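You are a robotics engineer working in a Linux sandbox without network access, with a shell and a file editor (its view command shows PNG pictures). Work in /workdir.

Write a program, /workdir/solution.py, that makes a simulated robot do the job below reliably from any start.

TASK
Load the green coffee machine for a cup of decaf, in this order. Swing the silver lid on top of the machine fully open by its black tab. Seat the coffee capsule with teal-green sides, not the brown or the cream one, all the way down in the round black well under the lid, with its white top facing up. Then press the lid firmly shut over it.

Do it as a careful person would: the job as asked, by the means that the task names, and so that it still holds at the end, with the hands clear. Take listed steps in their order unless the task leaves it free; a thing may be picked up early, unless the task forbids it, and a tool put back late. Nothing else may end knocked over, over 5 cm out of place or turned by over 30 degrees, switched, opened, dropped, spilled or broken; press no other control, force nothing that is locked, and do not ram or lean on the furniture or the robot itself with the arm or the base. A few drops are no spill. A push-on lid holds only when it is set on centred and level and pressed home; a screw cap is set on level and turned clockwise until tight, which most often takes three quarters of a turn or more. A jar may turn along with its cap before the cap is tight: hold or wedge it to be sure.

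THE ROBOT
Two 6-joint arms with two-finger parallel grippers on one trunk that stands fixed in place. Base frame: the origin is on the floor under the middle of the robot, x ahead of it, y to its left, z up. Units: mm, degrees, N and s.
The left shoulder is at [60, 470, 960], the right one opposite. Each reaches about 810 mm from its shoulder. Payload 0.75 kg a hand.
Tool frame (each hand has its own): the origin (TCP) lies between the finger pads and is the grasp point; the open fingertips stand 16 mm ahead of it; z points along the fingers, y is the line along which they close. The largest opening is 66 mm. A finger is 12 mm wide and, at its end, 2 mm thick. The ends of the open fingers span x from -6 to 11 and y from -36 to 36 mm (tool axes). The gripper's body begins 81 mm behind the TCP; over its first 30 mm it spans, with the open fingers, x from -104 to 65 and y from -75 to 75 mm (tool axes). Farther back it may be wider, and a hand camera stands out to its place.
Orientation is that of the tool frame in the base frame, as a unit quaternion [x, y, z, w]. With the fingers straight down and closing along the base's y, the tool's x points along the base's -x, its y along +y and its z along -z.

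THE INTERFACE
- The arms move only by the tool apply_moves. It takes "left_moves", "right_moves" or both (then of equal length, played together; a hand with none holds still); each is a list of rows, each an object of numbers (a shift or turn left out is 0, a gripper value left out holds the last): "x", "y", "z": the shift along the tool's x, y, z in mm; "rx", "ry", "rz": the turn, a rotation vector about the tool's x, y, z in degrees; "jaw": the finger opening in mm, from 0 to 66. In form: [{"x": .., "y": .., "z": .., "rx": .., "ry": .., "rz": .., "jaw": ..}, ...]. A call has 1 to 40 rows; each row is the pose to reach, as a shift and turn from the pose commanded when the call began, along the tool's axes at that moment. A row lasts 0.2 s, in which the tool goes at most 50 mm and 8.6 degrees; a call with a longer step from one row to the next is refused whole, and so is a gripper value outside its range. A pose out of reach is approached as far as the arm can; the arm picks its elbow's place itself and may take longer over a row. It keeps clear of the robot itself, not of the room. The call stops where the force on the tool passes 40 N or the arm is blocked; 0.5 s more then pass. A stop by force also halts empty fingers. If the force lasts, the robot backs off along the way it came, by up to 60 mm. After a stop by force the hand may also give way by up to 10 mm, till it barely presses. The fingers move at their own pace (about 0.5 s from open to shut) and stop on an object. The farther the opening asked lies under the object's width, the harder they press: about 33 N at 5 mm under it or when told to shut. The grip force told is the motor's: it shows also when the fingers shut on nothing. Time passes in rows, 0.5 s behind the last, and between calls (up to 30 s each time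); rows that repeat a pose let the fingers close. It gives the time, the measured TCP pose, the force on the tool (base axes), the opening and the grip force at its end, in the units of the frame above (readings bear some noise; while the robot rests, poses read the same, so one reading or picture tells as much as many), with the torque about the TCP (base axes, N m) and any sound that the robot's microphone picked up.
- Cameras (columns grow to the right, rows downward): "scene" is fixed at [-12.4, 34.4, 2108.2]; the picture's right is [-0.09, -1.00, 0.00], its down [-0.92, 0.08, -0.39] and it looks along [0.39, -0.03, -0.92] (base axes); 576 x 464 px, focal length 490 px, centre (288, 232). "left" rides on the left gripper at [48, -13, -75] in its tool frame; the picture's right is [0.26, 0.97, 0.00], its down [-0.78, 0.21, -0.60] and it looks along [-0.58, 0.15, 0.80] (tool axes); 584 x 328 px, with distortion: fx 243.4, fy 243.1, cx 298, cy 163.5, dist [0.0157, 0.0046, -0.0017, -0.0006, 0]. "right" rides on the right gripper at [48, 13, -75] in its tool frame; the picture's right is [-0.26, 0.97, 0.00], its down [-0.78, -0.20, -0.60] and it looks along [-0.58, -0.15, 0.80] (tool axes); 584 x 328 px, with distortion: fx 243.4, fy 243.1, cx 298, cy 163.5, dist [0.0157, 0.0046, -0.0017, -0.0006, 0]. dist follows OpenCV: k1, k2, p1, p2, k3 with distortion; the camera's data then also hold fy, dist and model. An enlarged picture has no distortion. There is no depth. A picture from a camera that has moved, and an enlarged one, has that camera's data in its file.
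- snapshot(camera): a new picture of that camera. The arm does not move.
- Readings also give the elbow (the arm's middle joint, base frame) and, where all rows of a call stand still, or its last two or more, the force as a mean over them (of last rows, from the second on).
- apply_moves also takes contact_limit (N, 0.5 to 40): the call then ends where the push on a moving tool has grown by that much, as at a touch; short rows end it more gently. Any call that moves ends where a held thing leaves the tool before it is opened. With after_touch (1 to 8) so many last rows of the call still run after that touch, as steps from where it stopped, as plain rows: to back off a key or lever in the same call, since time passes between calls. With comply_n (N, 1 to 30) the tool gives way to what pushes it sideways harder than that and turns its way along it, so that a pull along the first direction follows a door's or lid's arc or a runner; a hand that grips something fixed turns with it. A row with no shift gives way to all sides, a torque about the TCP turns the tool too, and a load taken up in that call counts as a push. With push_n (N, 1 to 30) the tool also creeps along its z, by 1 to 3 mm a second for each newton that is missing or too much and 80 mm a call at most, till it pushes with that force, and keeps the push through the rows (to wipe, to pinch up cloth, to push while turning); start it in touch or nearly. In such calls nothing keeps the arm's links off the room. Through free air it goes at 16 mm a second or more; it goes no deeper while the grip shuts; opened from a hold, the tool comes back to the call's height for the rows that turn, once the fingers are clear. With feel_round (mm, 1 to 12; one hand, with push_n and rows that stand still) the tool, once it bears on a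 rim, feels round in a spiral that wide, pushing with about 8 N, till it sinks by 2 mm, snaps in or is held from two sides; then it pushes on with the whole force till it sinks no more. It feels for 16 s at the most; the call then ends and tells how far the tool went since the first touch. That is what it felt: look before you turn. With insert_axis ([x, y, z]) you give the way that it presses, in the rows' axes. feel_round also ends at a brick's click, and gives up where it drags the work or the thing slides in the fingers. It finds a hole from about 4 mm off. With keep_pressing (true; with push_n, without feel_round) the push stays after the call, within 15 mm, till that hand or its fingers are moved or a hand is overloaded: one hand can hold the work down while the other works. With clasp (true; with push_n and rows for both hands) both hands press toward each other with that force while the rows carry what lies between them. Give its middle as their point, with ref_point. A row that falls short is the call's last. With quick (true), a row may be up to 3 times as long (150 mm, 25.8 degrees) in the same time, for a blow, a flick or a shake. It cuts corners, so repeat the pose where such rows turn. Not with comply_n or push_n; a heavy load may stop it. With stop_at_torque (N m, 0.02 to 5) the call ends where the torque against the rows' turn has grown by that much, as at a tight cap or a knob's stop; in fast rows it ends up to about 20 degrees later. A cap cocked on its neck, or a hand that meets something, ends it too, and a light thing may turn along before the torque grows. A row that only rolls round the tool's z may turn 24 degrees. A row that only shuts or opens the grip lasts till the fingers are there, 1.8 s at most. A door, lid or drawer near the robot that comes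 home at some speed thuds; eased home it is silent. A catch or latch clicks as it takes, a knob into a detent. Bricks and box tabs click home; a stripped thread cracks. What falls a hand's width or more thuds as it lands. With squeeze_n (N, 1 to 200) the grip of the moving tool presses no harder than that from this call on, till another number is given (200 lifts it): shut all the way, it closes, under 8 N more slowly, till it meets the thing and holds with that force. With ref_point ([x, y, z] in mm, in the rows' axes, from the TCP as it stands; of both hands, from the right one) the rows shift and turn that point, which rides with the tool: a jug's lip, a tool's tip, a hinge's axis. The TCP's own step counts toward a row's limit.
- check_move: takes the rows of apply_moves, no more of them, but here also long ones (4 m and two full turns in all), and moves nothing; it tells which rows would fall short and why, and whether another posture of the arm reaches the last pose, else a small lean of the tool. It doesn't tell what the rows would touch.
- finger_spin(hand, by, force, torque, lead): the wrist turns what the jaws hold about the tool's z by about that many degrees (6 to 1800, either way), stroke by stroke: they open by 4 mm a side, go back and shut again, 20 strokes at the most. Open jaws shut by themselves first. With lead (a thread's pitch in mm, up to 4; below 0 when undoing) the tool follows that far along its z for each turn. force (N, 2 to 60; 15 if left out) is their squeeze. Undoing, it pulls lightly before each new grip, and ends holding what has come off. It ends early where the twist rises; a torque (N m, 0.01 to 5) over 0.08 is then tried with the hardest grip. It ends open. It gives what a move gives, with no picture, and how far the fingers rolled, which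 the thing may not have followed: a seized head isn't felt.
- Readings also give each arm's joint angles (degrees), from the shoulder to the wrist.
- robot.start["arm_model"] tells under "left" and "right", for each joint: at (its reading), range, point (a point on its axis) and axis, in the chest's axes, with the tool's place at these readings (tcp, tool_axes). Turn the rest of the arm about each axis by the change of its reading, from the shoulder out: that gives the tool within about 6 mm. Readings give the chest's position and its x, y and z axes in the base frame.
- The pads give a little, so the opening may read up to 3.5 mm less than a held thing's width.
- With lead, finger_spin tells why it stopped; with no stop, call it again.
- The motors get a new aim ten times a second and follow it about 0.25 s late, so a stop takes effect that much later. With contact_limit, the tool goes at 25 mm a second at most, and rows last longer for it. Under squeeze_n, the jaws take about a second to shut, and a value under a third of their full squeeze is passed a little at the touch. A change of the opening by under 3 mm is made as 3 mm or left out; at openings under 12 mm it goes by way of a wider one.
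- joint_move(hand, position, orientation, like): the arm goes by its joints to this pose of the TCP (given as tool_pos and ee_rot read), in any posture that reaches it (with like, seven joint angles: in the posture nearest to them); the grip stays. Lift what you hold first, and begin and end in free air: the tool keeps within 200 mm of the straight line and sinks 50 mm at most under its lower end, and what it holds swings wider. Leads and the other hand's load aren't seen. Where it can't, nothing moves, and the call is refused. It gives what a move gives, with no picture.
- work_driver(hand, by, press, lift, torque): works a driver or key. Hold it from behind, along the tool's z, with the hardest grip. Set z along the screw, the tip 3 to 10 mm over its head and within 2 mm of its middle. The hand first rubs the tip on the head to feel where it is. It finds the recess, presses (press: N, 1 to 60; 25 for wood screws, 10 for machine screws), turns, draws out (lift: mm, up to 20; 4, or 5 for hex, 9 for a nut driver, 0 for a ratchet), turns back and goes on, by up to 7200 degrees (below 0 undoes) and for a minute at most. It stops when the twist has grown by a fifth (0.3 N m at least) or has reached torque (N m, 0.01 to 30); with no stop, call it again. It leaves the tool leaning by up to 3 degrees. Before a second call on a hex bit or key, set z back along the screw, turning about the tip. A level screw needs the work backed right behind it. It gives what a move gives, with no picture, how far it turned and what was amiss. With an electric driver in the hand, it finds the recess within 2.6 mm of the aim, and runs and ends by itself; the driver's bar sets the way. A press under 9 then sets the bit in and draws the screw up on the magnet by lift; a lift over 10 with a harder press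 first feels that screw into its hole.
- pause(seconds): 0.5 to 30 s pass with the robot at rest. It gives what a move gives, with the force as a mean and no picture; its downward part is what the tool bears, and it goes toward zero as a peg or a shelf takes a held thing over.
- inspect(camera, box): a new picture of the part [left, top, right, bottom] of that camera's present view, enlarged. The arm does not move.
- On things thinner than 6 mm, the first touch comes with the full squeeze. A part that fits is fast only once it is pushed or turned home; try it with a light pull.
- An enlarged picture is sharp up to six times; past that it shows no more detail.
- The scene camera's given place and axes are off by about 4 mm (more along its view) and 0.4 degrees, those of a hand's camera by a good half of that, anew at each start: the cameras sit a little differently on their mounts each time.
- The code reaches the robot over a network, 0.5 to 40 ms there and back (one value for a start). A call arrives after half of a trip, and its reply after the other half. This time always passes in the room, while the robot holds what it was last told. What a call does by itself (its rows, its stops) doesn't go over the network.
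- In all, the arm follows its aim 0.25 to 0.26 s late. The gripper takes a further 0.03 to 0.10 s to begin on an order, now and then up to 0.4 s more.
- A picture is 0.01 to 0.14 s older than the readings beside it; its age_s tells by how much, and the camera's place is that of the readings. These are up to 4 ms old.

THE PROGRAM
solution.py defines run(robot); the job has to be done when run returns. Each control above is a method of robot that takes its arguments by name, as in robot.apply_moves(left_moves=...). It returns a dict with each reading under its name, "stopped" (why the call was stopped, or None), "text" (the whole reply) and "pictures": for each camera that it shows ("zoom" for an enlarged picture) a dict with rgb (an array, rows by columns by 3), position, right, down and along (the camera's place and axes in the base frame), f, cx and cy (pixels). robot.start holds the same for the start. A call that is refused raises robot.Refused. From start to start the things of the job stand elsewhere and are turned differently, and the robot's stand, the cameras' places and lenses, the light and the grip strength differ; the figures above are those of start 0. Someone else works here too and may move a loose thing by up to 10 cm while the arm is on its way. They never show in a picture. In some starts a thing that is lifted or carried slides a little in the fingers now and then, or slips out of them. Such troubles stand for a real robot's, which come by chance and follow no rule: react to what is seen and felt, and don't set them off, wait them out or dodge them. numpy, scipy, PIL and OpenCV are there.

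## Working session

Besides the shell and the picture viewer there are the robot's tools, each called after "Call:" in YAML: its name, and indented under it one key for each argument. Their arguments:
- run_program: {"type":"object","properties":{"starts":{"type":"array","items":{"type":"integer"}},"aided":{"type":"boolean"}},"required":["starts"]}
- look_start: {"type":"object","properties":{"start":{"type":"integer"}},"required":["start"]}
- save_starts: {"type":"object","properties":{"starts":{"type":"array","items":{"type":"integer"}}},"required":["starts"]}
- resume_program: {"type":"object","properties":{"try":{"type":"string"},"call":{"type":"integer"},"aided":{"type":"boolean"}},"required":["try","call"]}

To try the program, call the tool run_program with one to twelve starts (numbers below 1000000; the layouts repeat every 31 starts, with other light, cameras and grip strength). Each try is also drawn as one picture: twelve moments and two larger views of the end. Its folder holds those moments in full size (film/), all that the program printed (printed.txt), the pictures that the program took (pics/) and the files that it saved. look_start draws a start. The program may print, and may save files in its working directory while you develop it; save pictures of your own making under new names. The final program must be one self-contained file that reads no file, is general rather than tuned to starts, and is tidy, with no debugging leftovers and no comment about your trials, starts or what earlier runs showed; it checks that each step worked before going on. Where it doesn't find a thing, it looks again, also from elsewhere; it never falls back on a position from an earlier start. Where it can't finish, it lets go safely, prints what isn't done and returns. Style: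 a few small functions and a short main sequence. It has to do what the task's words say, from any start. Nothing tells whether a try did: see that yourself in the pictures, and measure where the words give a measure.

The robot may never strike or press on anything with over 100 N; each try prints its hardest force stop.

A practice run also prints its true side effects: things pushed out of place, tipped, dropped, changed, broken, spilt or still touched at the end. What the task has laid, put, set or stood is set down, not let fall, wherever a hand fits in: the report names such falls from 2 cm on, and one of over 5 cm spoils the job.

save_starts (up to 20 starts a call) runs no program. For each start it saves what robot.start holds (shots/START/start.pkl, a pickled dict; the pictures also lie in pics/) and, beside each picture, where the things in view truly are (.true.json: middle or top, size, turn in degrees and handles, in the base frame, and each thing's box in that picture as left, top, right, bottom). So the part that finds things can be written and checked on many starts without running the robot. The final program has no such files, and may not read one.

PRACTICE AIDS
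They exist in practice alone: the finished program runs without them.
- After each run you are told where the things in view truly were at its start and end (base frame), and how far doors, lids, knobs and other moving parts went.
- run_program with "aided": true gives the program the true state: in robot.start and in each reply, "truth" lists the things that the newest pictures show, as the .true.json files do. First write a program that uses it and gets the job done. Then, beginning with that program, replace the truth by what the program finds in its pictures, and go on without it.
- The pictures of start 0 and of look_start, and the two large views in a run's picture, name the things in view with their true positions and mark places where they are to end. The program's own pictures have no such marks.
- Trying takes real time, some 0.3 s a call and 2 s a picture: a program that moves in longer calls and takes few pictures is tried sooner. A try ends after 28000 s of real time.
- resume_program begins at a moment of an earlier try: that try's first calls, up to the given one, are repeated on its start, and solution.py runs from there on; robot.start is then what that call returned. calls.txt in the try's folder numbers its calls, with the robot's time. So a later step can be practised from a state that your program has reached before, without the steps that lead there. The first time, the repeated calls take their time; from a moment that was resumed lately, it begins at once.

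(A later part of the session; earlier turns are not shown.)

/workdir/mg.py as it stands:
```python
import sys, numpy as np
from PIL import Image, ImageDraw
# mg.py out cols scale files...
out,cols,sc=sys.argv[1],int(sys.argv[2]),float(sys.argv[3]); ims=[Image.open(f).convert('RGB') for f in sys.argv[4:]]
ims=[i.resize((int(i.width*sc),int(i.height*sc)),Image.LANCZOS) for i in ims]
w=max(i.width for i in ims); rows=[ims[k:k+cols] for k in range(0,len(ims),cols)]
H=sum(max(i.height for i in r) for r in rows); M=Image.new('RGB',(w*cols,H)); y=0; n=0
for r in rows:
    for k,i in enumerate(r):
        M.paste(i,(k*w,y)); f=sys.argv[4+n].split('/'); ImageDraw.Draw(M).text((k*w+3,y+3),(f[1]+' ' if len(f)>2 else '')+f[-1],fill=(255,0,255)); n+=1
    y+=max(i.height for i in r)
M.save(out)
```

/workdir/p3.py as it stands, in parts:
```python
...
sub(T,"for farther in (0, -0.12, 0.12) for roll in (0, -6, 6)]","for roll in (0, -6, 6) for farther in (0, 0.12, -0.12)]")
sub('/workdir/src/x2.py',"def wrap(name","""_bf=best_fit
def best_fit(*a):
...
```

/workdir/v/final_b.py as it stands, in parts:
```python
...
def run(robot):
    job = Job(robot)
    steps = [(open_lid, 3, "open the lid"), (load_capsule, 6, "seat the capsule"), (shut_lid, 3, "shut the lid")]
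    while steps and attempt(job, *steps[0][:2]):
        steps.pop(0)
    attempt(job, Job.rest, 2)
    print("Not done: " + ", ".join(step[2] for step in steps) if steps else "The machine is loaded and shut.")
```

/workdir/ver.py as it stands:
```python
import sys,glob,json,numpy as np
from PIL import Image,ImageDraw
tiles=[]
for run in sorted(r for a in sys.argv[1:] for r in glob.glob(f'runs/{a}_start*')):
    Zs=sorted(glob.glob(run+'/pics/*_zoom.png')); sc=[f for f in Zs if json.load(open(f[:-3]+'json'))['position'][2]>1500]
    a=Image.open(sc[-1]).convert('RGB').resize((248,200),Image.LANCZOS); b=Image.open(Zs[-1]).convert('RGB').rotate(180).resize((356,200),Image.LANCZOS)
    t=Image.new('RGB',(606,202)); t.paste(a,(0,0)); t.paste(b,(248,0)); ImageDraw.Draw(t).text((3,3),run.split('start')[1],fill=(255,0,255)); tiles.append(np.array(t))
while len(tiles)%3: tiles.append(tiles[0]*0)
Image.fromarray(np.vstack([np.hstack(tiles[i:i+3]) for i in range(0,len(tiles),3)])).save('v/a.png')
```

Call:
run_program:
  starts: [1212,1213,1214,1215,1216,1217,1218,1219,1220,1221,1222,1223]
  aided: false

```text
start 1212: the program ran to its end; ended at 202 s after 171 calls; force stops 0; side effects: none; picture: runs/026_start1212/film.png
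truly, at the start (base frame, mm): coffee machine lid middle [440.0, 51.0, 1173.0], turned to -0.0 degrees (shut 0.0, open 100.0); decaf coffee capsule middle [340.0, -372.0, 948.0], turned 64.0 degrees; coffee machine capsule well top [440.0, 55.0, 1136.0], turned 0.0 degrees; coffee machine plug middle [340.0, 323.0, 1026.0], turned 0.0 degrees; coffee machine cord middle [356.0, 277.0, 951.0]; coffee machine small cup key middle [410.0, 170.0, 1138.0], slid to -0.0 (shut 0.0, open 2.0); coffee machine large cup key middle [470.0, 170.0, 1138.0], slid to -0.0 (shut 0.0, open 2.0); coffee machine middle [497.0, 105.0, 1052.0], turned 0.0 degrees; stirring spoon middle [480.0, -160.0, 940.0], turned -165.0 degrees; coffee machine tank middle [568.0, 170.0, 1034.0], turned 0.0 degrees; milk frother plug middle [680.0, 323.0, 1026.0], turned 0.0 degrees
truly, at the end (base frame, mm): coffee machine lid middle [476.0, 50.0, 1173.0], turned to -0.0 degrees (shut 0.0, open 100.0); coffee machine capsule well top [476.0, 53.0, 1136.0], turned 6.0 degrees; coffee machine plug middle [340.0, 323.0, 1026.0], turned 0.0 degrees; coffee machine small cup key middle [435.0, 165.0, 1138.0], slid to -0.0 (shut 0.0, open 2.0); coffee machine cord middle [368.0, 270.0, 952.0]; coffee machine large cup key middle [494.0, 171.0, 1138.0], slid to -0.0 (shut 0.0, open 2.0); coffee machine middle [528.0, 109.0, 1052.0], turned 6.0 degrees; coffee machine tank middle [592.0, 181.0, 1034.0], turned 6.0 degrees
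truly, parts that move: coffee machine lid turns from 0 (shut) to 100 (open) degrees: -0 at the start, -0 to 100 on the way, -0 at the end; coffee machine small cup key slides from 0 (shut) to 2 (open) mm: -0 at the start, -0 to -0 on the way, -0 at the end; coffee machine large cup key slides from 0 (shut) to 2 (open) mm: -0 at the start, -0 to -0 on the way, -0 at the end
shut_lid: the fingers do not get round the tab
The machine is loaded and shut.

start 1213: the program ran to its end; ended at 175 s after 147 calls; force stops 0; side effects: none; picture: runs/026_start1213/film.png
truly, at the start (base frame, mm): coffee machine lid middle [440.0, 51.0, 1173.0], turned to -0.0 degrees (shut 0.0, open 100.0); decaf coffee capsule middle [299.0, -308.0, 948.0], turned 1.0 degrees; coffee machine capsule well top [440.0, 55.0, 1136.0], turned 0.0 degrees; coffee machine plug middle [340.0, 323.0, 1026.0], turned 0.0 degrees; coffee machine cord middle [356.0, 277.0, 951.0]; coffee machine small cup key middle [410.0, 170.0, 1138.0], slid to -0.0 (shut 0.0, open 2.0); coffee machine large cup key middle [470.0, 170.0, 1138.0], slid to -0.0 (shut 0.0, open 2.0); coffee machine middle [497.0, 105.0, 1052.0], turned 0.0 degrees; stirring spoon middle [480.0, -160.0, 940.0], turned -165.0 degrees; coffee machine tank middle [568.0, 170.0, 1034.0], turned 0.0 degrees; milk frother plug middle [680.0, 323.0, 1026.0], turned 0.0 degrees
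truly, at the end (base frame, mm): coffee machine lid middle [439.0, 51.0, 1173.0], turned to -0.0 degrees (shut 0.0, open 100.0); decaf coffee capsule middle [438.0, 55.0, 1148.0], turned 62.0 degrees; coffee machine capsule well top [439.0, 55.0, 1136.0], turned 0.0 degrees; coffee machine plug middle [340.0, 323.0, 1026.0], turned 0.0 degrees; coffee machine small cup key middle [410.0, 170.0, 1138.0], slid to -0.0 (shut 0.0, open 2.0); coffee machine large cup key middle [470.0, 170.0, 1138.0], slid to -0.0 (shut 0.0, open 2.0); coffee machine cord middle [356.0, 277.0, 951.0]; coffee machine middle [497.0, 105.0, 1052.0], turned 0.0 degrees; coffee machine tank middle [568.0, 170.0, 1034.0], turned 0.0 degrees
truly, parts that move: coffee machine lid turns from 0 (shut) to 100 (open) degrees: -0 at the start, -0 to 100 on the way, -0 at the end; coffee machine small cup key slides from 0 (shut) to 2 (open) mm: -0 at the start, -0 to -0 on the way, -0 at the end; coffee machine large cup key slides from 0 (shut) to 2 (open) mm: -0 at the start, -0 to -0 on the way, -0 at the end
The machine is loaded and shut.

start 1214: the program ran to its end; ended at 172 s after 145 calls; force stops 0; side effects: none; picture: runs/026_start1214/film.png
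truly, at the start (base frame, mm): coffee machine lid middle [440.0, 51.0, 1173.0], turned to -0.0 degrees (shut 0.0, open 100.0); decaf coffee capsule middle [302.0, -275.0, 948.0], turned 95.0 degrees; coffee machine capsule well top [440.0, 55.0, 1136.0], turned 0.0 degrees; coffee machine plug middle [340.0, 323.0, 1026.0], turned 0.0 degrees; coffee machine cord middle [356.0, 277.0, 951.0]; coffee machine small cup key middle [410.0, 170.0, 1138.0], slid to -0.0 (shut 0.0, open 2.0); coffee machine large cup key middle [470.0, 170.0, 1138.0], slid to -0.0 (shut 0.0, open 2.0); coffee machine middle [497.0, 105.0, 1052.0], turned 0.0 degrees; stirring spoon middle [480.0, -160.0, 940.0], turned -165.0 degrees; coffee machine tank middle [568.0, 170.0, 1034.0], turned 0.0 degrees; milk frother plug middle [680.0, 323.0, 1026.0], turned 0.0 degrees
truly, at the end (base frame, mm): coffee machine lid middle [439.0, 52.0, 1173.0], turned to -0.0 degrees (shut 0.0, open 100.0); decaf coffee capsule middle [443.0, 58.0, 1148.0], turned -171.0 degrees; coffee machine capsule well top [439.0, 55.0, 1136.0], turned 0.0 degrees; coffee machine plug middle [340.0, 323.0, 1026.0], turned 0.0 degrees; coffee machine small cup key middle [409.0, 171.0, 1138.0], slid to -0.0 (shut 0.0, open 2.0); coffee machine large cup key middle [469.0, 170.0, 1138.0], slid to -0.0 (shut 0.0, open 2.0); coffee machine cord middle [356.0, 277.0, 951.0]; coffee machine middle [496.0, 105.0, 1052.0], turned 0.0 degrees; coffee machine tank middle [567.0, 169.0, 1034.0], turned 0.0 degrees
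truly, parts that move: coffee machine lid turns from 0 (shut) to 100 (open) degrees: -0 at the start, -0 to 100 on the way, -0 at the end; coffee machine small cup key slides from 0 (shut) to 2 (open) mm: -0 at the start, -0 to -0 on the way, -0 at the end; coffee machine large cup key slides from 0 (shut) to 2 (open) mm: -0 at the start, -0 to -0 on the way, -0 at the end; milk frother start key slides from 0 (shut) to 2 (open) mm: -0 at the start, -0 to -0 on the way, -0 at the end
The machine is loaded and shut.

start 1215: the program ran to its end; ended at 188 s after 166 calls; force stops 1, the hardest at 40 N; side effects: none; picture: runs/026_start1215/film.png
truly, at the start (base frame, mm): coffee machine lid middle [440.0, 51.0, 1173.0], turned to -0.0 degrees (shut 0.0, open 100.0); decaf coffee capsule middle [391.0, -305.0, 948.0], turned 141.0 degrees; coffee machine capsule well top [440.0, 55.0, 1136.0], turned 0.0 degrees; coffee machine plug middle [340.0, 323.0, 1026.0], turned 0.0 degrees; coffee machine cord middle [356.0, 277.0, 951.0]; coffee machine small cup key middle [410.0, 170.0, 1138.0], slid to -0.0 (shut 0.0, open 2.0); coffee machine large cup key middle [470.0, 170.0, 1138.0], slid to -0.0 (shut 0.0, open 2.0); coffee machine middle [497.0, 105.0, 1052.0], turned 0.0 degrees; stirring spoon middle [480.0, -160.0, 940.0], turned -165.0 degrees; coffee machine tank middle [568.0, 170.0, 1034.0], turned 0.0 degrees; milk frother plug middle [680.0, 323.0, 1026.0], turned 0.0 degrees
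truly, at the end (base frame, mm): coffee machine lid middle [440.0, 51.0, 1173.0], turned to -0.0 degrees (shut 0.0, open 100.0); decaf coffee capsule middle [443.0, 52.0, 1148.0], turned -162.0 degrees; coffee machine capsule well top [440.0, 55.0, 1136.0], turned 0.0 degrees; coffee machine plug middle [340.0, 323.0, 1026.0], turned 0.0 degrees; coffee machine small cup key middle [410.0, 170.0, 1138.0], slid to -0.0 (shut 0.0, open 2.0); coffee machine large cup key middle [470.0, 170.0, 1138.0], slid to -0.0 (shut 0.0, open 2.0); coffee machine cord middle [356.0, 277.0, 951.0]; coffee machine middle [497.0, 105.0, 1052.0], turned 0.0 degrees; coffee machine tank middle [568.0, 170.0, 1034.0], turned 0.0 degrees
truly, parts that move: coffee machine lid turns from 0 (shut) to 100 (open) degrees: -0 at the start, -0 to 100 on the way, -0 at the end; coffee machine small cup key slides from 0 (shut) to 2 (open) mm: -0 at the start, -0 to -0 on the way, -0 at the end; coffee machine large cup key slides from 0 (shut) to 2 (open) mm: -0 at the start, -0 to -0 on the way, -0 at the end; milk frother start key slides from 0 (shut) to 2 (open) mm: -0 at the start, -0 to -0 on the way, -0 at the end
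load_capsule: the right hand's camera does not show the thing where it was
The machine is loaded and shut.

start 1216: the program ran to its end; ended at 174 s after 147 calls; force stops 0; side effects: none; picture: runs/026_start1216/film.png
truly, at the start (base frame, mm): coffee machine lid middle [440.0, 51.0, 1173.0], turned to -0.0 degrees (shut 0.0, open 100.0); decaf coffee capsule middle [334.0, -370.0, 948.0], turned 71.0 degrees; coffee machine capsule well top [440.0, 55.0, 1136.0], turned 0.0 degrees; coffee machine plug middle [340.0, 323.0, 1026.0], turned 0.0 degrees; coffee machine cord middle [356.0, 277.0, 951.0]; coffee machine small cup key middle [410.0, 170.0, 1138.0], slid to -0.0 (shut 0.0, open 2.0); coffee machine large cup key middle [470.0, 170.0, 1138.0], slid to -0.0 (shut 0.0, open 2.0); coffee machine middle [497.0, 105.0, 1052.0], turned 0.0 degrees; stirring spoon middle [480.0, -160.0, 940.0], turned -165.0 degrees; coffee machine tank middle [568.0, 170.0, 1034.0], turned 0.0 degrees; milk frother plug middle [680.0, 323.0, 1026.0], turned 0.0 degrees; wrapped shortbread middle [570.0, -180.0, 943.0], turned -150.0 degrees
truly, at the end (base frame, mm): coffee machine lid middle [440.0, 51.0, 1173.0], turned to -0.0 degrees (shut 0.0, open 100.0); decaf coffee capsule middle [441.0, 56.0, 1148.0], turned 172.0 degrees; coffee machine capsule well top [440.0, 55.0, 1136.0], turned 0.0 degrees; coffee machine plug middle [340.0, 323.0, 1026.0], turned 0.0 degrees; coffee machine small cup key middle [410.0, 170.0, 1138.0], slid to -0.0 (shut 0.0, open 2.0); coffee machine large cup key middle [470.0, 170.0, 1138.0], slid to -0.0 (shut 0.0, open 2.0); coffee machine cord middle [356.0, 277.0, 951.0]; coffee machine middle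 [497.0, 105.0, 1052.0], turned 0.0 degrees; coffee machine tank middle [568.0, 170.0, 1034.0], turned 0.0 degrees
truly, parts that move: coffee machine lid turns from 0 (shut) to 100 (open) degrees: -0 at the start, -0 to 100 on the way, -0 at the end; coffee machine small cup key slides from 0 (shut) to 2 (open) mm: -0 at the start, -0 to -0 on the way, -0 at the end; coffee machine large cup key slides from 0 (shut) to 2 (open) mm: -0 at the start, -0 to -0 on the way, -0 at the end
The machine is loaded and shut.

start 1217: the program ran to its end; ended at 198 s after 166 calls; force stops 0; side effects: none; picture: runs/026_start1217/film.png
truly, at the start (base frame, mm): coffee machine lid middle [490.0, 51.0, 1173.0], turned to -0.0 degrees (shut 0.0, open 100.0); decaf coffee capsule middle [380.0, -367.0, 948.0], turned -143.0 degrees; coffee machine capsule well top [490.0, 55.0, 1136.0], turned 0.0 degrees; coffee machine small cup key middle [460.0, 170.0, 1138.0], slid to -0.0 (shut 0.0, open 2.0); coffee machine large cup key middle [520.0, 170.0, 1138.0], slid to -0.0 (shut 0.0, open 2.0); coffee machine middle [547.0, 105.0, 1052.0], turned 0.0 degrees; stirring spoon middle [530.0, -160.0, 940.0], turned -165.0 degrees
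truly, at the end (base frame, mm): coffee machine lid middle [488.0, 51.0, 1173.0], turned to -0.0 degrees (shut 0.0, open 100.0); decaf coffee capsule middle [491.0, 57.0, 1148.0], turned -67.0 degrees; coffee machine capsule well top [488.0, 55.0, 1136.0], turned 0.0 degrees; coffee machine small cup key middle [459.0, 170.0, 1138.0], slid to -0.0 (shut 0.0, open 2.0); coffee machine large cup key middle [519.0, 170.0, 1138.0], slid to -0.0 (shut 0.0, open 2.0); coffee machine middle [546.0, 104.0, 1052.0], turned 0.0 degrees
truly, parts that move: coffee machine lid turns from 0 (shut) to 100 (open) degrees: -0 at the start, -0 to 100 on the way, -0 at the end; coffee machine small cup key slides from 0 (shut) to 2 (open) mm: -0 at the start, -0 to -0 on the way, -0 at the end; coffee machine large cup key slides from 0 (shut) to 2 (open) mm: -0 at the start, -0 to -0 on the way, -0 at the end; milk frother start key slides from 0 (shut) to 2 (open) mm: -0 at the start, -0 to -0 on the way, -0 at the end
The machine is loaded and shut.

start 1218: the program ran to its end; ended at 174 s after 146 calls; force stops 0; side effects: none; picture: runs/026_start1218/film.png
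truly, at the start (base frame, mm): coffee machine lid middle [440.0, 51.0, 1173.0], turned to -0.0 degrees (shut 0.0, open 100.0); decaf coffee capsule middle [447.0, -319.0, 948.0], turned -145.0 degrees; coffee machine capsule well top [440.0, 55.0, 1136.0], turned 0.0 degrees; coffee machine plug middle [340.0, 323.0, 1026.0], turned 0.0 degrees; coffee machine cord middle [356.0, 277.0, 951.0]; coffee machine small cup key middle [410.0, 170.0, 1138.0], slid to -0.0 (shut 0.0, open 2.0); coffee machine large cup key middle [470.0, 170.0, 1138.0], slid to -0.0 (shut 0.0, open 2.0); coffee machine middle [497.0, 105.0, 1052.0], turned 0.0 degrees; stirring spoon middle [480.0, -160.0, 940.0], turned -165.0 degrees; coffee machine tank middle [568.0, 170.0, 1034.0], turned 0.0 degrees; milk frother plug middle [680.0, 323.0, 1026.0], turned 0.0 degrees
truly, at the end (base frame, mm): coffee machine lid middle [439.0, 52.0, 1173.0], turned to -0.0 degrees (shut 0.0, open 100.0); decaf coffee capsule middle [438.0, 56.0, 1148.0], turned -73.0 degrees; coffee machine capsule well top [439.0, 56.0, 1136.0], turned 0.0 degrees; coffee machine plug middle [340.0, 323.0, 1026.0], turned 0.0 degrees; coffee machine small cup key middle [410.0, 171.0, 1138.0], slid to -0.0 (shut 0.0, open 2.0); coffee machine large cup key middle [470.0, 171.0, 1138.0], slid to -0.0 (shut 0.0, open 2.0); coffee machine cord middle [356.0, 277.0, 951.0]; coffee machine middle [497.0, 106.0, 1052.0], turned 0.0 degrees; coffee machine tank middle [568.0, 170.0, 1034.0], turned 0.0 degrees
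truly, parts that move: coffee machine lid turns from 0 (shut) to 100 (open) degrees: -0 at the start, -0 to 100 on the way, -0 at the end; coffee machine small cup key slides from 0 (shut) to 2 (open) mm: -0 at the start, -0 to -0 on the way, -0 at the end; coffee machine large cup key slides from 0 (shut) to 2 (open) mm: -0 at the start, -0 to -0 on the way, -0 at the end; milk frother start key slides from 0 (shut) to 2 (open) mm: -0 at the start, -0 to -0 on the way, -0 at the end
The machine is loaded and shut.

start 1219: the program ran to its end; ended at 243 s after 204 calls; force stops 0; side effects: none; picture: runs/026_start1219/film.png
truly, at the start (base frame, mm): coffee machine lid middle [440.0, 51.0, 1173.0], turned to -0.0 degrees (shut 0.0, open 100.0); decaf coffee capsule middle [441.0, -330.0, 948.0], turned 43.0 degrees; coffee machine capsule well top [440.0, 55.0, 1136.0], turned 0.0 degrees; coffee machine plug middle [340.0, 323.0, 1026.0], turned 0.0 degrees; coffee machine cord middle [356.0, 277.0, 951.0]; coffee machine small cup key middle [410.0, 170.0, 1138.0], slid to -0.0 (shut 0.0, open 2.0); coffee machine large cup key middle [470.0, 170.0, 1138.0], slid to -0.0 (shut 0.0, open 2.0); coffee machine middle [497.0, 105.0, 1052.0], turned 0.0 degrees; stirring spoon middle [480.0, -160.0, 940.0], turned -165.0 degrees; coffee machine tank middle [568.0, 170.0, 1034.0], turned 0.0 degrees; milk frother plug middle [680.0, 323.0, 1026.0], turned 0.0 degrees
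truly, at the end (base frame, mm): coffee machine lid middle [440.0, 51.0, 1173.0], turned to -0.0 degrees (shut 0.0, open 100.0); decaf coffee capsule middle [441.0, 57.0, 1148.0], turned 135.0 degrees; coffee machine capsule well top [440.0, 55.0, 1136.0], turned 0.0 degrees; coffee machine plug middle [340.0, 323.0, 1026.0], turned 0.0 degrees; coffee machine small cup key middle [410.0, 170.0, 1138.0], slid to -0.0 (shut 0.0, open 2.0); coffee machine large cup key middle [470.0, 170.0, 1138.0], slid to -0.0 (shut 0.0, open 2.0); coffee machine cord middle [356.0, 277.0, 951.0]; coffee machine middle [497.0, 105.0, 1052.0], turned 0.0 degrees; coffee machine tank middle [568.0, 170.0, 1034.0], turned 0.0 degrees
truly, parts that move: coffee machine lid turns from 0 (shut) to 100 (open) degrees: -0 at the start, -0 to 100 on the way, -0 at the end; coffee machine small cup key slides from 0 (shut) to 2 (open) mm: -0 at the start, -0 to -0 on the way, -0 at the end; coffee machine large cup key slides from 0 (shut) to 2 (open) mm: -0 at the start, -0 to -0 on the way, -0 at the end; milk frother start key slides from 0 (shut) to 2 (open) mm: -0 at the start, -0 to -0 on the way, -0 at the end
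open_lid: the left hand's camera does not show the thing where it was
open_lid: the left hand's camera does not show the thing where it was
load_capsule: the left hand does not get to the capsule
The machine is loaded and shut.

start 1220: the program ran to its end; ended at 219 s after 187 calls; force stops 0; side effects: none; picture: runs/026_start1220/film.png
truly, at the start (base frame, mm): coffee machine lid middle [440.0, 101.0, 1173.0], turned to -0.0 degrees (shut 0.0, open 100.0); decaf coffee capsule middle [332.0, -320.0, 948.0], turned -161.0 degrees; coffee machine capsule well top [440.0, 105.0, 1136.0], turned 0.0 degrees; coffee machine plug middle [340.0, 373.0, 1026.0], turned 0.0 degrees; coffee machine cord middle [356.0, 327.0, 951.0]; coffee machine small cup key middle [410.0, 220.0, 1138.0], slid to -0.0 (shut 0.0, open 2.0); coffee machine large cup key middle [470.0, 220.0, 1138.0], slid to -0.0 (shut 0.0, open 2.0); coffee machine middle [497.0, 155.0, 1052.0], turned 0.0 degrees; coffee machine tank middle [568.0, 220.0, 1034.0], turned 0.0 degrees; milk frother plug middle [680.0, 373.0, 1026.0], turned 0.0 degrees
truly, at the end (base frame, mm): coffee machine lid middle [439.0, 102.0, 1173.0], turned to -0.0 degrees (shut 0.0, open 100.0); coffee machine capsule well top [439.0, 106.0, 1136.0], turned 0.0 degrees; coffee machine plug middle [340.0, 373.0, 1026.0], turned 0.0 degrees; coffee machine small cup key middle [410.0, 221.0, 1138.0], slid to -0.0 (shut 0.0, open 2.0); coffee machine large cup key middle [470.0, 221.0, 1138.0], slid to -0.0 (shut 0.0, open 2.0); coffee machine cord middle [356.0, 327.0, 951.0]; coffee machine middle [497.0, 156.0, 1052.0], turned 0.0 degrees; coffee machine tank middle [568.0, 220.0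, 1034.0], turned 0.0 degrees
truly, parts that move: coffee machine lid turns from 0 (shut) to 100 (open) degrees: -0 at the start, -0 to 100 on the way, -0 at the end; coffee machine small cup key slides from 0 (shut) to 2 (open) mm: -0 at the start, -0 to -0 on the way, -0 at the end; coffee machine large cup key slides from 0 (shut) to 2 (open) mm: -0 at the start, -0 to -0 on the way, -0 at the end; milk frother start key slides from 0 (shut) to 2 (open) mm: -0 at the start, -0 to -0 on the way, -0 at the end
load_capsule: the left hand's camera does not show the thing where it was
The machine is loaded and shut.

start 1221: the program ran to its end; ended at 170 s after 141 calls; force stops 0; side effects: none; picture: runs/026_start1221/film.png
truly, at the start (base frame, mm): coffee machine lid middle [440.0, 51.0, 1173.0], turned to -0.0 degrees (shut 0.0, open 100.0); decaf coffee capsule middle [407.0, -356.0, 948.0], turned -118.0 degrees; coffee machine capsule well top [440.0, 55.0, 1136.0], turned 0.0 degrees; coffee machine plug middle [340.0, 323.0, 1026.0], turned 0.0 degrees; coffee machine cord middle [356.0, 277.0, 951.0]; coffee machine small cup key middle [410.0, 170.0, 1138.0], slid to -0.0 (shut 0.0, open 2.0); coffee machine large cup key middle [470.0, 170.0, 1138.0], slid to -0.0 (shut 0.0, open 2.0); coffee machine middle [497.0, 105.0, 1052.0], turned 0.0 degrees; stirring spoon middle [480.0, -160.0, 940.0], turned -165.0 degrees; coffee machine tank middle [568.0, 170.0, 1034.0], turned 0.0 degrees; milk frother plug middle [680.0, 323.0, 1026.0], turned 0.0 degrees
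truly, at the end (base frame, mm): coffee machine lid middle [440.0, 51.0, 1173.0], turned to -0.0 degrees (shut 0.0, open 100.0); decaf coffee capsule middle [439.0, 55.0, 1148.0], turned -37.0 degrees; coffee machine capsule well top [440.0, 55.0, 1136.0], turned 0.0 degrees; coffee machine plug middle [340.0, 323.0, 1026.0], turned 0.0 degrees; coffee machine small cup key middle [410.0, 170.0, 1138.0], slid to -0.0 (shut 0.0, open 2.0); coffee machine large cup key middle [470.0, 170.0, 1138.0], slid to -0.0 (shut 0.0, open 2.0); coffee machine cord middle [356.0, 277.0, 951.0]; coffee machine middle [497.0, 105.0, 1052.0], turned 0.0 degrees; coffee machine tank middle [568.0, 170.0, 1034.0], turned 0.0 degrees
truly, parts that move: coffee machine lid turns from 0 (shut) to 100 (open) degrees: -0 at the start, -0 to 100 on the way, -0 at the end; coffee machine small cup key slides from 0 (shut) to 2 (open) mm: -0 at the start, -0 to -0 on the way, -0 at the end; coffee machine large cup key slides from 0 (shut) to 2 (open) mm: -0 at the start, -0 to -0 on the way, -0 at the end
The machine is loaded and shut.

start 1222: the program ran to its end; ended at 179 s after 143 calls; force stops 0; side effects: none; picture: runs/026_start1222/film.png
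truly, at the start (base frame, mm): coffee machine lid middle [490.0, 101.0, 1173.0], turned to -0.0 degrees (shut 0.0, open 100.0); decaf coffee capsule middle [549.0, -294.0, 948.0], turned -112.0 degrees; coffee machine capsule well top [490.0, 105.0, 1136.0], turned 0.0 degrees; coffee machine plug middle [390.0, 373.0, 1026.0], turned 0.0 degrees; coffee machine cord middle [406.0, 327.0, 951.0]; coffee machine small cup key middle [460.0, 220.0, 1138.0], slid to -0.0 (shut 0.0, open 2.0); coffee machine large cup key middle [520.0, 220.0, 1138.0], slid to -0.0 (shut 0.0, open 2.0); coffee machine middle [547.0, 155.0, 1052.0], turned 0.0 degrees; coffee machine tank middle [618.0, 220.0, 1034.0], turned 0.0 degrees
truly, at the end (base frame, mm): coffee machine lid middle [489.0, 102.0, 1173.0], turned to -0.0 degrees (shut 0.0, open 100.0); decaf coffee capsule middle [490.0, 108.0, 1148.0], turned -37.0 degrees; coffee machine capsule well top [489.0, 106.0, 1136.0], turned 0.0 degrees; coffee machine plug middle [390.0, 373.0, 1026.0], turned 0.0 degrees; coffee machine small cup key middle [460.0, 221.0, 1138.0], slid to -0.0 (shut 0.0, open 2.0); coffee machine large cup key middle [520.0, 221.0, 1138.0], slid to -0.0 (shut 0.0, open 2.0); coffee machine cord middle [406.0, 327.0, 951.0]; coffee machine middle [547.0, 156.0, 1052.0], turned 0.0 degrees; coffee machine tank middle [618.0, 220.0, 1034.0], turned 0.0 degrees
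truly, parts that move: coffee machine lid turns from 0 (shut) to 100 (open) degrees: -0 at the start, -0 to 100 on the way, -0 at the end; coffee machine small cup key slides from 0 (shut) to 2 (open) mm: -0 at the start, -0 to -0 on the way, -0 at the end; coffee machine large cup key slides from 0 (shut) to 2 (open) mm: -0 at the start, -0 to -0 on the way, -0 at the end; milk frother start key slides from 0 (shut) to 2 (open) mm: -0 at the start, -0 to -0 on the way, -0 at the end
The machine is loaded and shut.

start 1223: the program ran to its end; ended at 168 s after 138 calls; force stops 0; side effects: none; picture: runs/026_start1223/film.png
truly, at the start (base frame, mm): coffee machine lid middle [440.0, 51.0, 1173.0], turned to -0.0 degrees (shut 0.0, open 100.0); decaf coffee capsule middle [354.0, -392.0, 948.0], turned -104.0 degrees; coffee machine capsule well top [440.0, 55.0, 1136.0], turned 0.0 degrees; coffee machine plug middle [340.0, 323.0, 1026.0], turned 0.0 degrees; coffee machine cord middle [356.0, 277.0, 951.0]; coffee machine small cup key middle [410.0, 170.0, 1138.0], slid to -0.0 (shut 0.0, open 2.0); coffee machine large cup key middle [470.0, 170.0, 1138.0], slid to -0.0 (shut 0.0, open 2.0); coffee machine middle [497.0, 105.0, 1052.0], turned 0.0 degrees; stirring spoon middle [480.0, -160.0, 940.0], turned -165.0 degrees; coffee machine tank middle [568.0, 170.0, 1034.0], turned 0.0 degrees; milk frother plug middle [680.0, 323.0, 1026.0], turned 0.0 degrees; wrapped shortbread middle [570.0, -180.0, 943.0], turned -150.0 degrees
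truly, at the end (base frame, mm): coffee machine lid middle [437.0, 52.0, 1173.0], turned to -0.0 degrees (shut 0.0, open 100.0); coffee machine capsule well top [437.0, 56.0, 1136.0], turned -1.0 degrees; coffee machine plug middle [340.0, 323.0, 1026.0], turned 0.0 degrees; coffee machine small cup key middle [409.0, 171.0, 1138.0], slid to -0.0 (shut 0.0, open 2.0); coffee machine large cup key middle [469.0, 170.0, 1138.0], slid to -0.0 (shut 0.0, open 2.0); coffee machine cord middle [356.0, 277.0, 951.0]; coffee machine middle [495.0, 105.0, 1052.0], turned -1.0 degrees; coffee machine tank middle [567.0, 169.0, 1034.0], turned -1.0 degrees
truly, parts that move: coffee machine lid turns from 0 (shut) to 100 (open) degrees: -0 at the start, -0 to 100 on the way, -0 at the end; coffee machine small cup key slides from 0 (shut) to 2 (open) mm: -0 at the start, -0 to -0 on the way, -0 at the end; coffee machine large cup key slides from 0 (shut) to 2 (open) mm: -0 at the start, -0 to -0 on the way, -0 at the end
The machine is loaded and shut.
```

```bash
cd /workdir && cmp solution.py v/final_b.py && echo same; for s in 1212 1219; do awk '{print $4}' runs/026_start$s/calls.txt | uniq -c | awk '{printf "%s%s ", $1, substr($2,1,1)}'; echo; grep inspect runs/026_start$s/calls.txt | awk '{printf "%s ", $1}'; echo; done
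python3 - <<'E'
import glob,json,subprocess
Z=sorted(glob.glob('/workdir/runs/026_start1212/pics/*_zoom.png'))
subprocess.run(['python3','mg.py','v/a.png','3','0.9']+[f.replace('/workdir/','') for f in Z[-13:-4]])
E
```

```text
same
2a 2s 2i 2a 1i 1a 1i 1a 1i 18a 2s 2i 2s 2i 1s 2i 1s 1a 1i 1a 1i 1a 1i 3a 1i 6a 1i 6a 2s 2i 1s 2i 3a 1i 1a 1i 2a 1i 1a 1i 3a 1i 2a 1i 1a 1i 1a 1i 5a 1i 7a 2s 2i 2s 2i 2a 1i 1a 1i 1a 1i 8a 2s 2i 2a 1i 1a 1i 1a 1i 16a 1i 8a 1i 3a 
5 6 9 11 13 34 35 38 39 41 42 45 47 49 53 60 69 70 72 73 77 79 82 84 88 91 93 95 101 111 112 115 116 119 121 123 134 135 138 140 142 159 168 
2a 2s 2i 2a 1i 1a 1i 1a 1i 4a 2s 2i 2a 1i 1a 1i 1a 1i 4a 2s 2i 2a 1i 1a 1i 2a 1i 18a 2s 2i 2s 2i 1s 2i 1s 1a 1i 2a 1i 1a 1i 1a 1i 6a 1i 6a 2s 2i 1s 2i 3a 1i 1a 1i 1a 1i 1a 1i 6a 1i 4a 2s 2i 1s 2i 3a 1i 1a 1i 1a 1i 1a 1i 1a 1i 3a 1i 2a 1i 1a 1i 1a 1i 2a 1i 7a 2s 2i 2s 2i 2a 1i 1a 1i 1a 1i 13a 1i 7a 1i 3a 
5 6 9 11 13 20 21 24 26 28 35 36 39 41 44 65 66 69 70 72 73 76 79 81 83 90 99 100 102 103 107 109 111 113 120 127 128 130 131 135 137 139 141 143 147 150 152 154 157 167 168 171 172 175 177 179 193 201 
```

View /workdir/v/a.png

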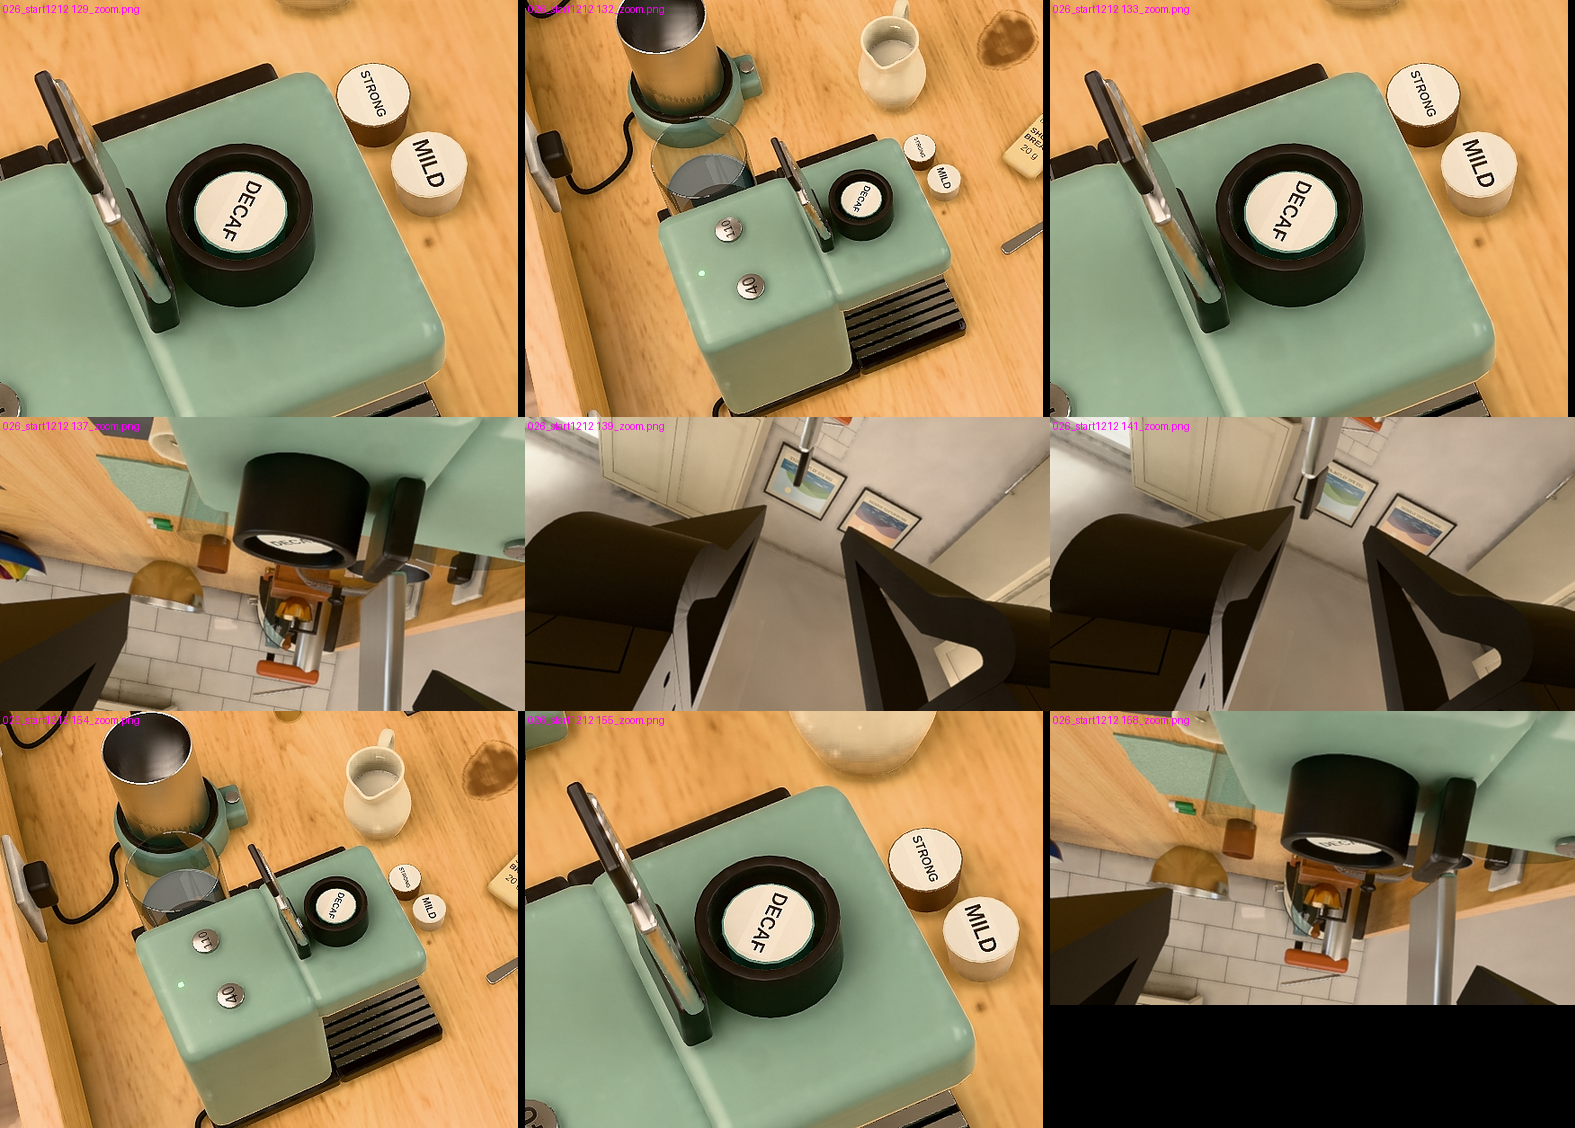

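```bash
cd /workdir && python3 ver.py 026 && ls runs | tail -30 && wc -l src/*.py
```

```text
024_start29
024_start506
024_start522
024_start523
024_start528
024_start532
025_start200
025_start201
025_start202
025_start203
025_start204
025_start205
025_start206
025_start207
025_start208
025_start209
025_start210
025_start211
026_start1212
026_start1213
026_start1214
026_start1215
026_start1216
026_start1217
026_start1218
026_start1219
026_start1220
026_start1221
026_start1222
026_start1223
  132 src/a_geom.py
  172 src/b_vision.py
  162 src/c_arm.py
  101 src/d_find.py
  415 src/e_task.py
   73 src/x1.py
   59 src/x2.py
   36 src/x3.py
   15 src/x4.py
   16 src/x5.py
 1181 total
```

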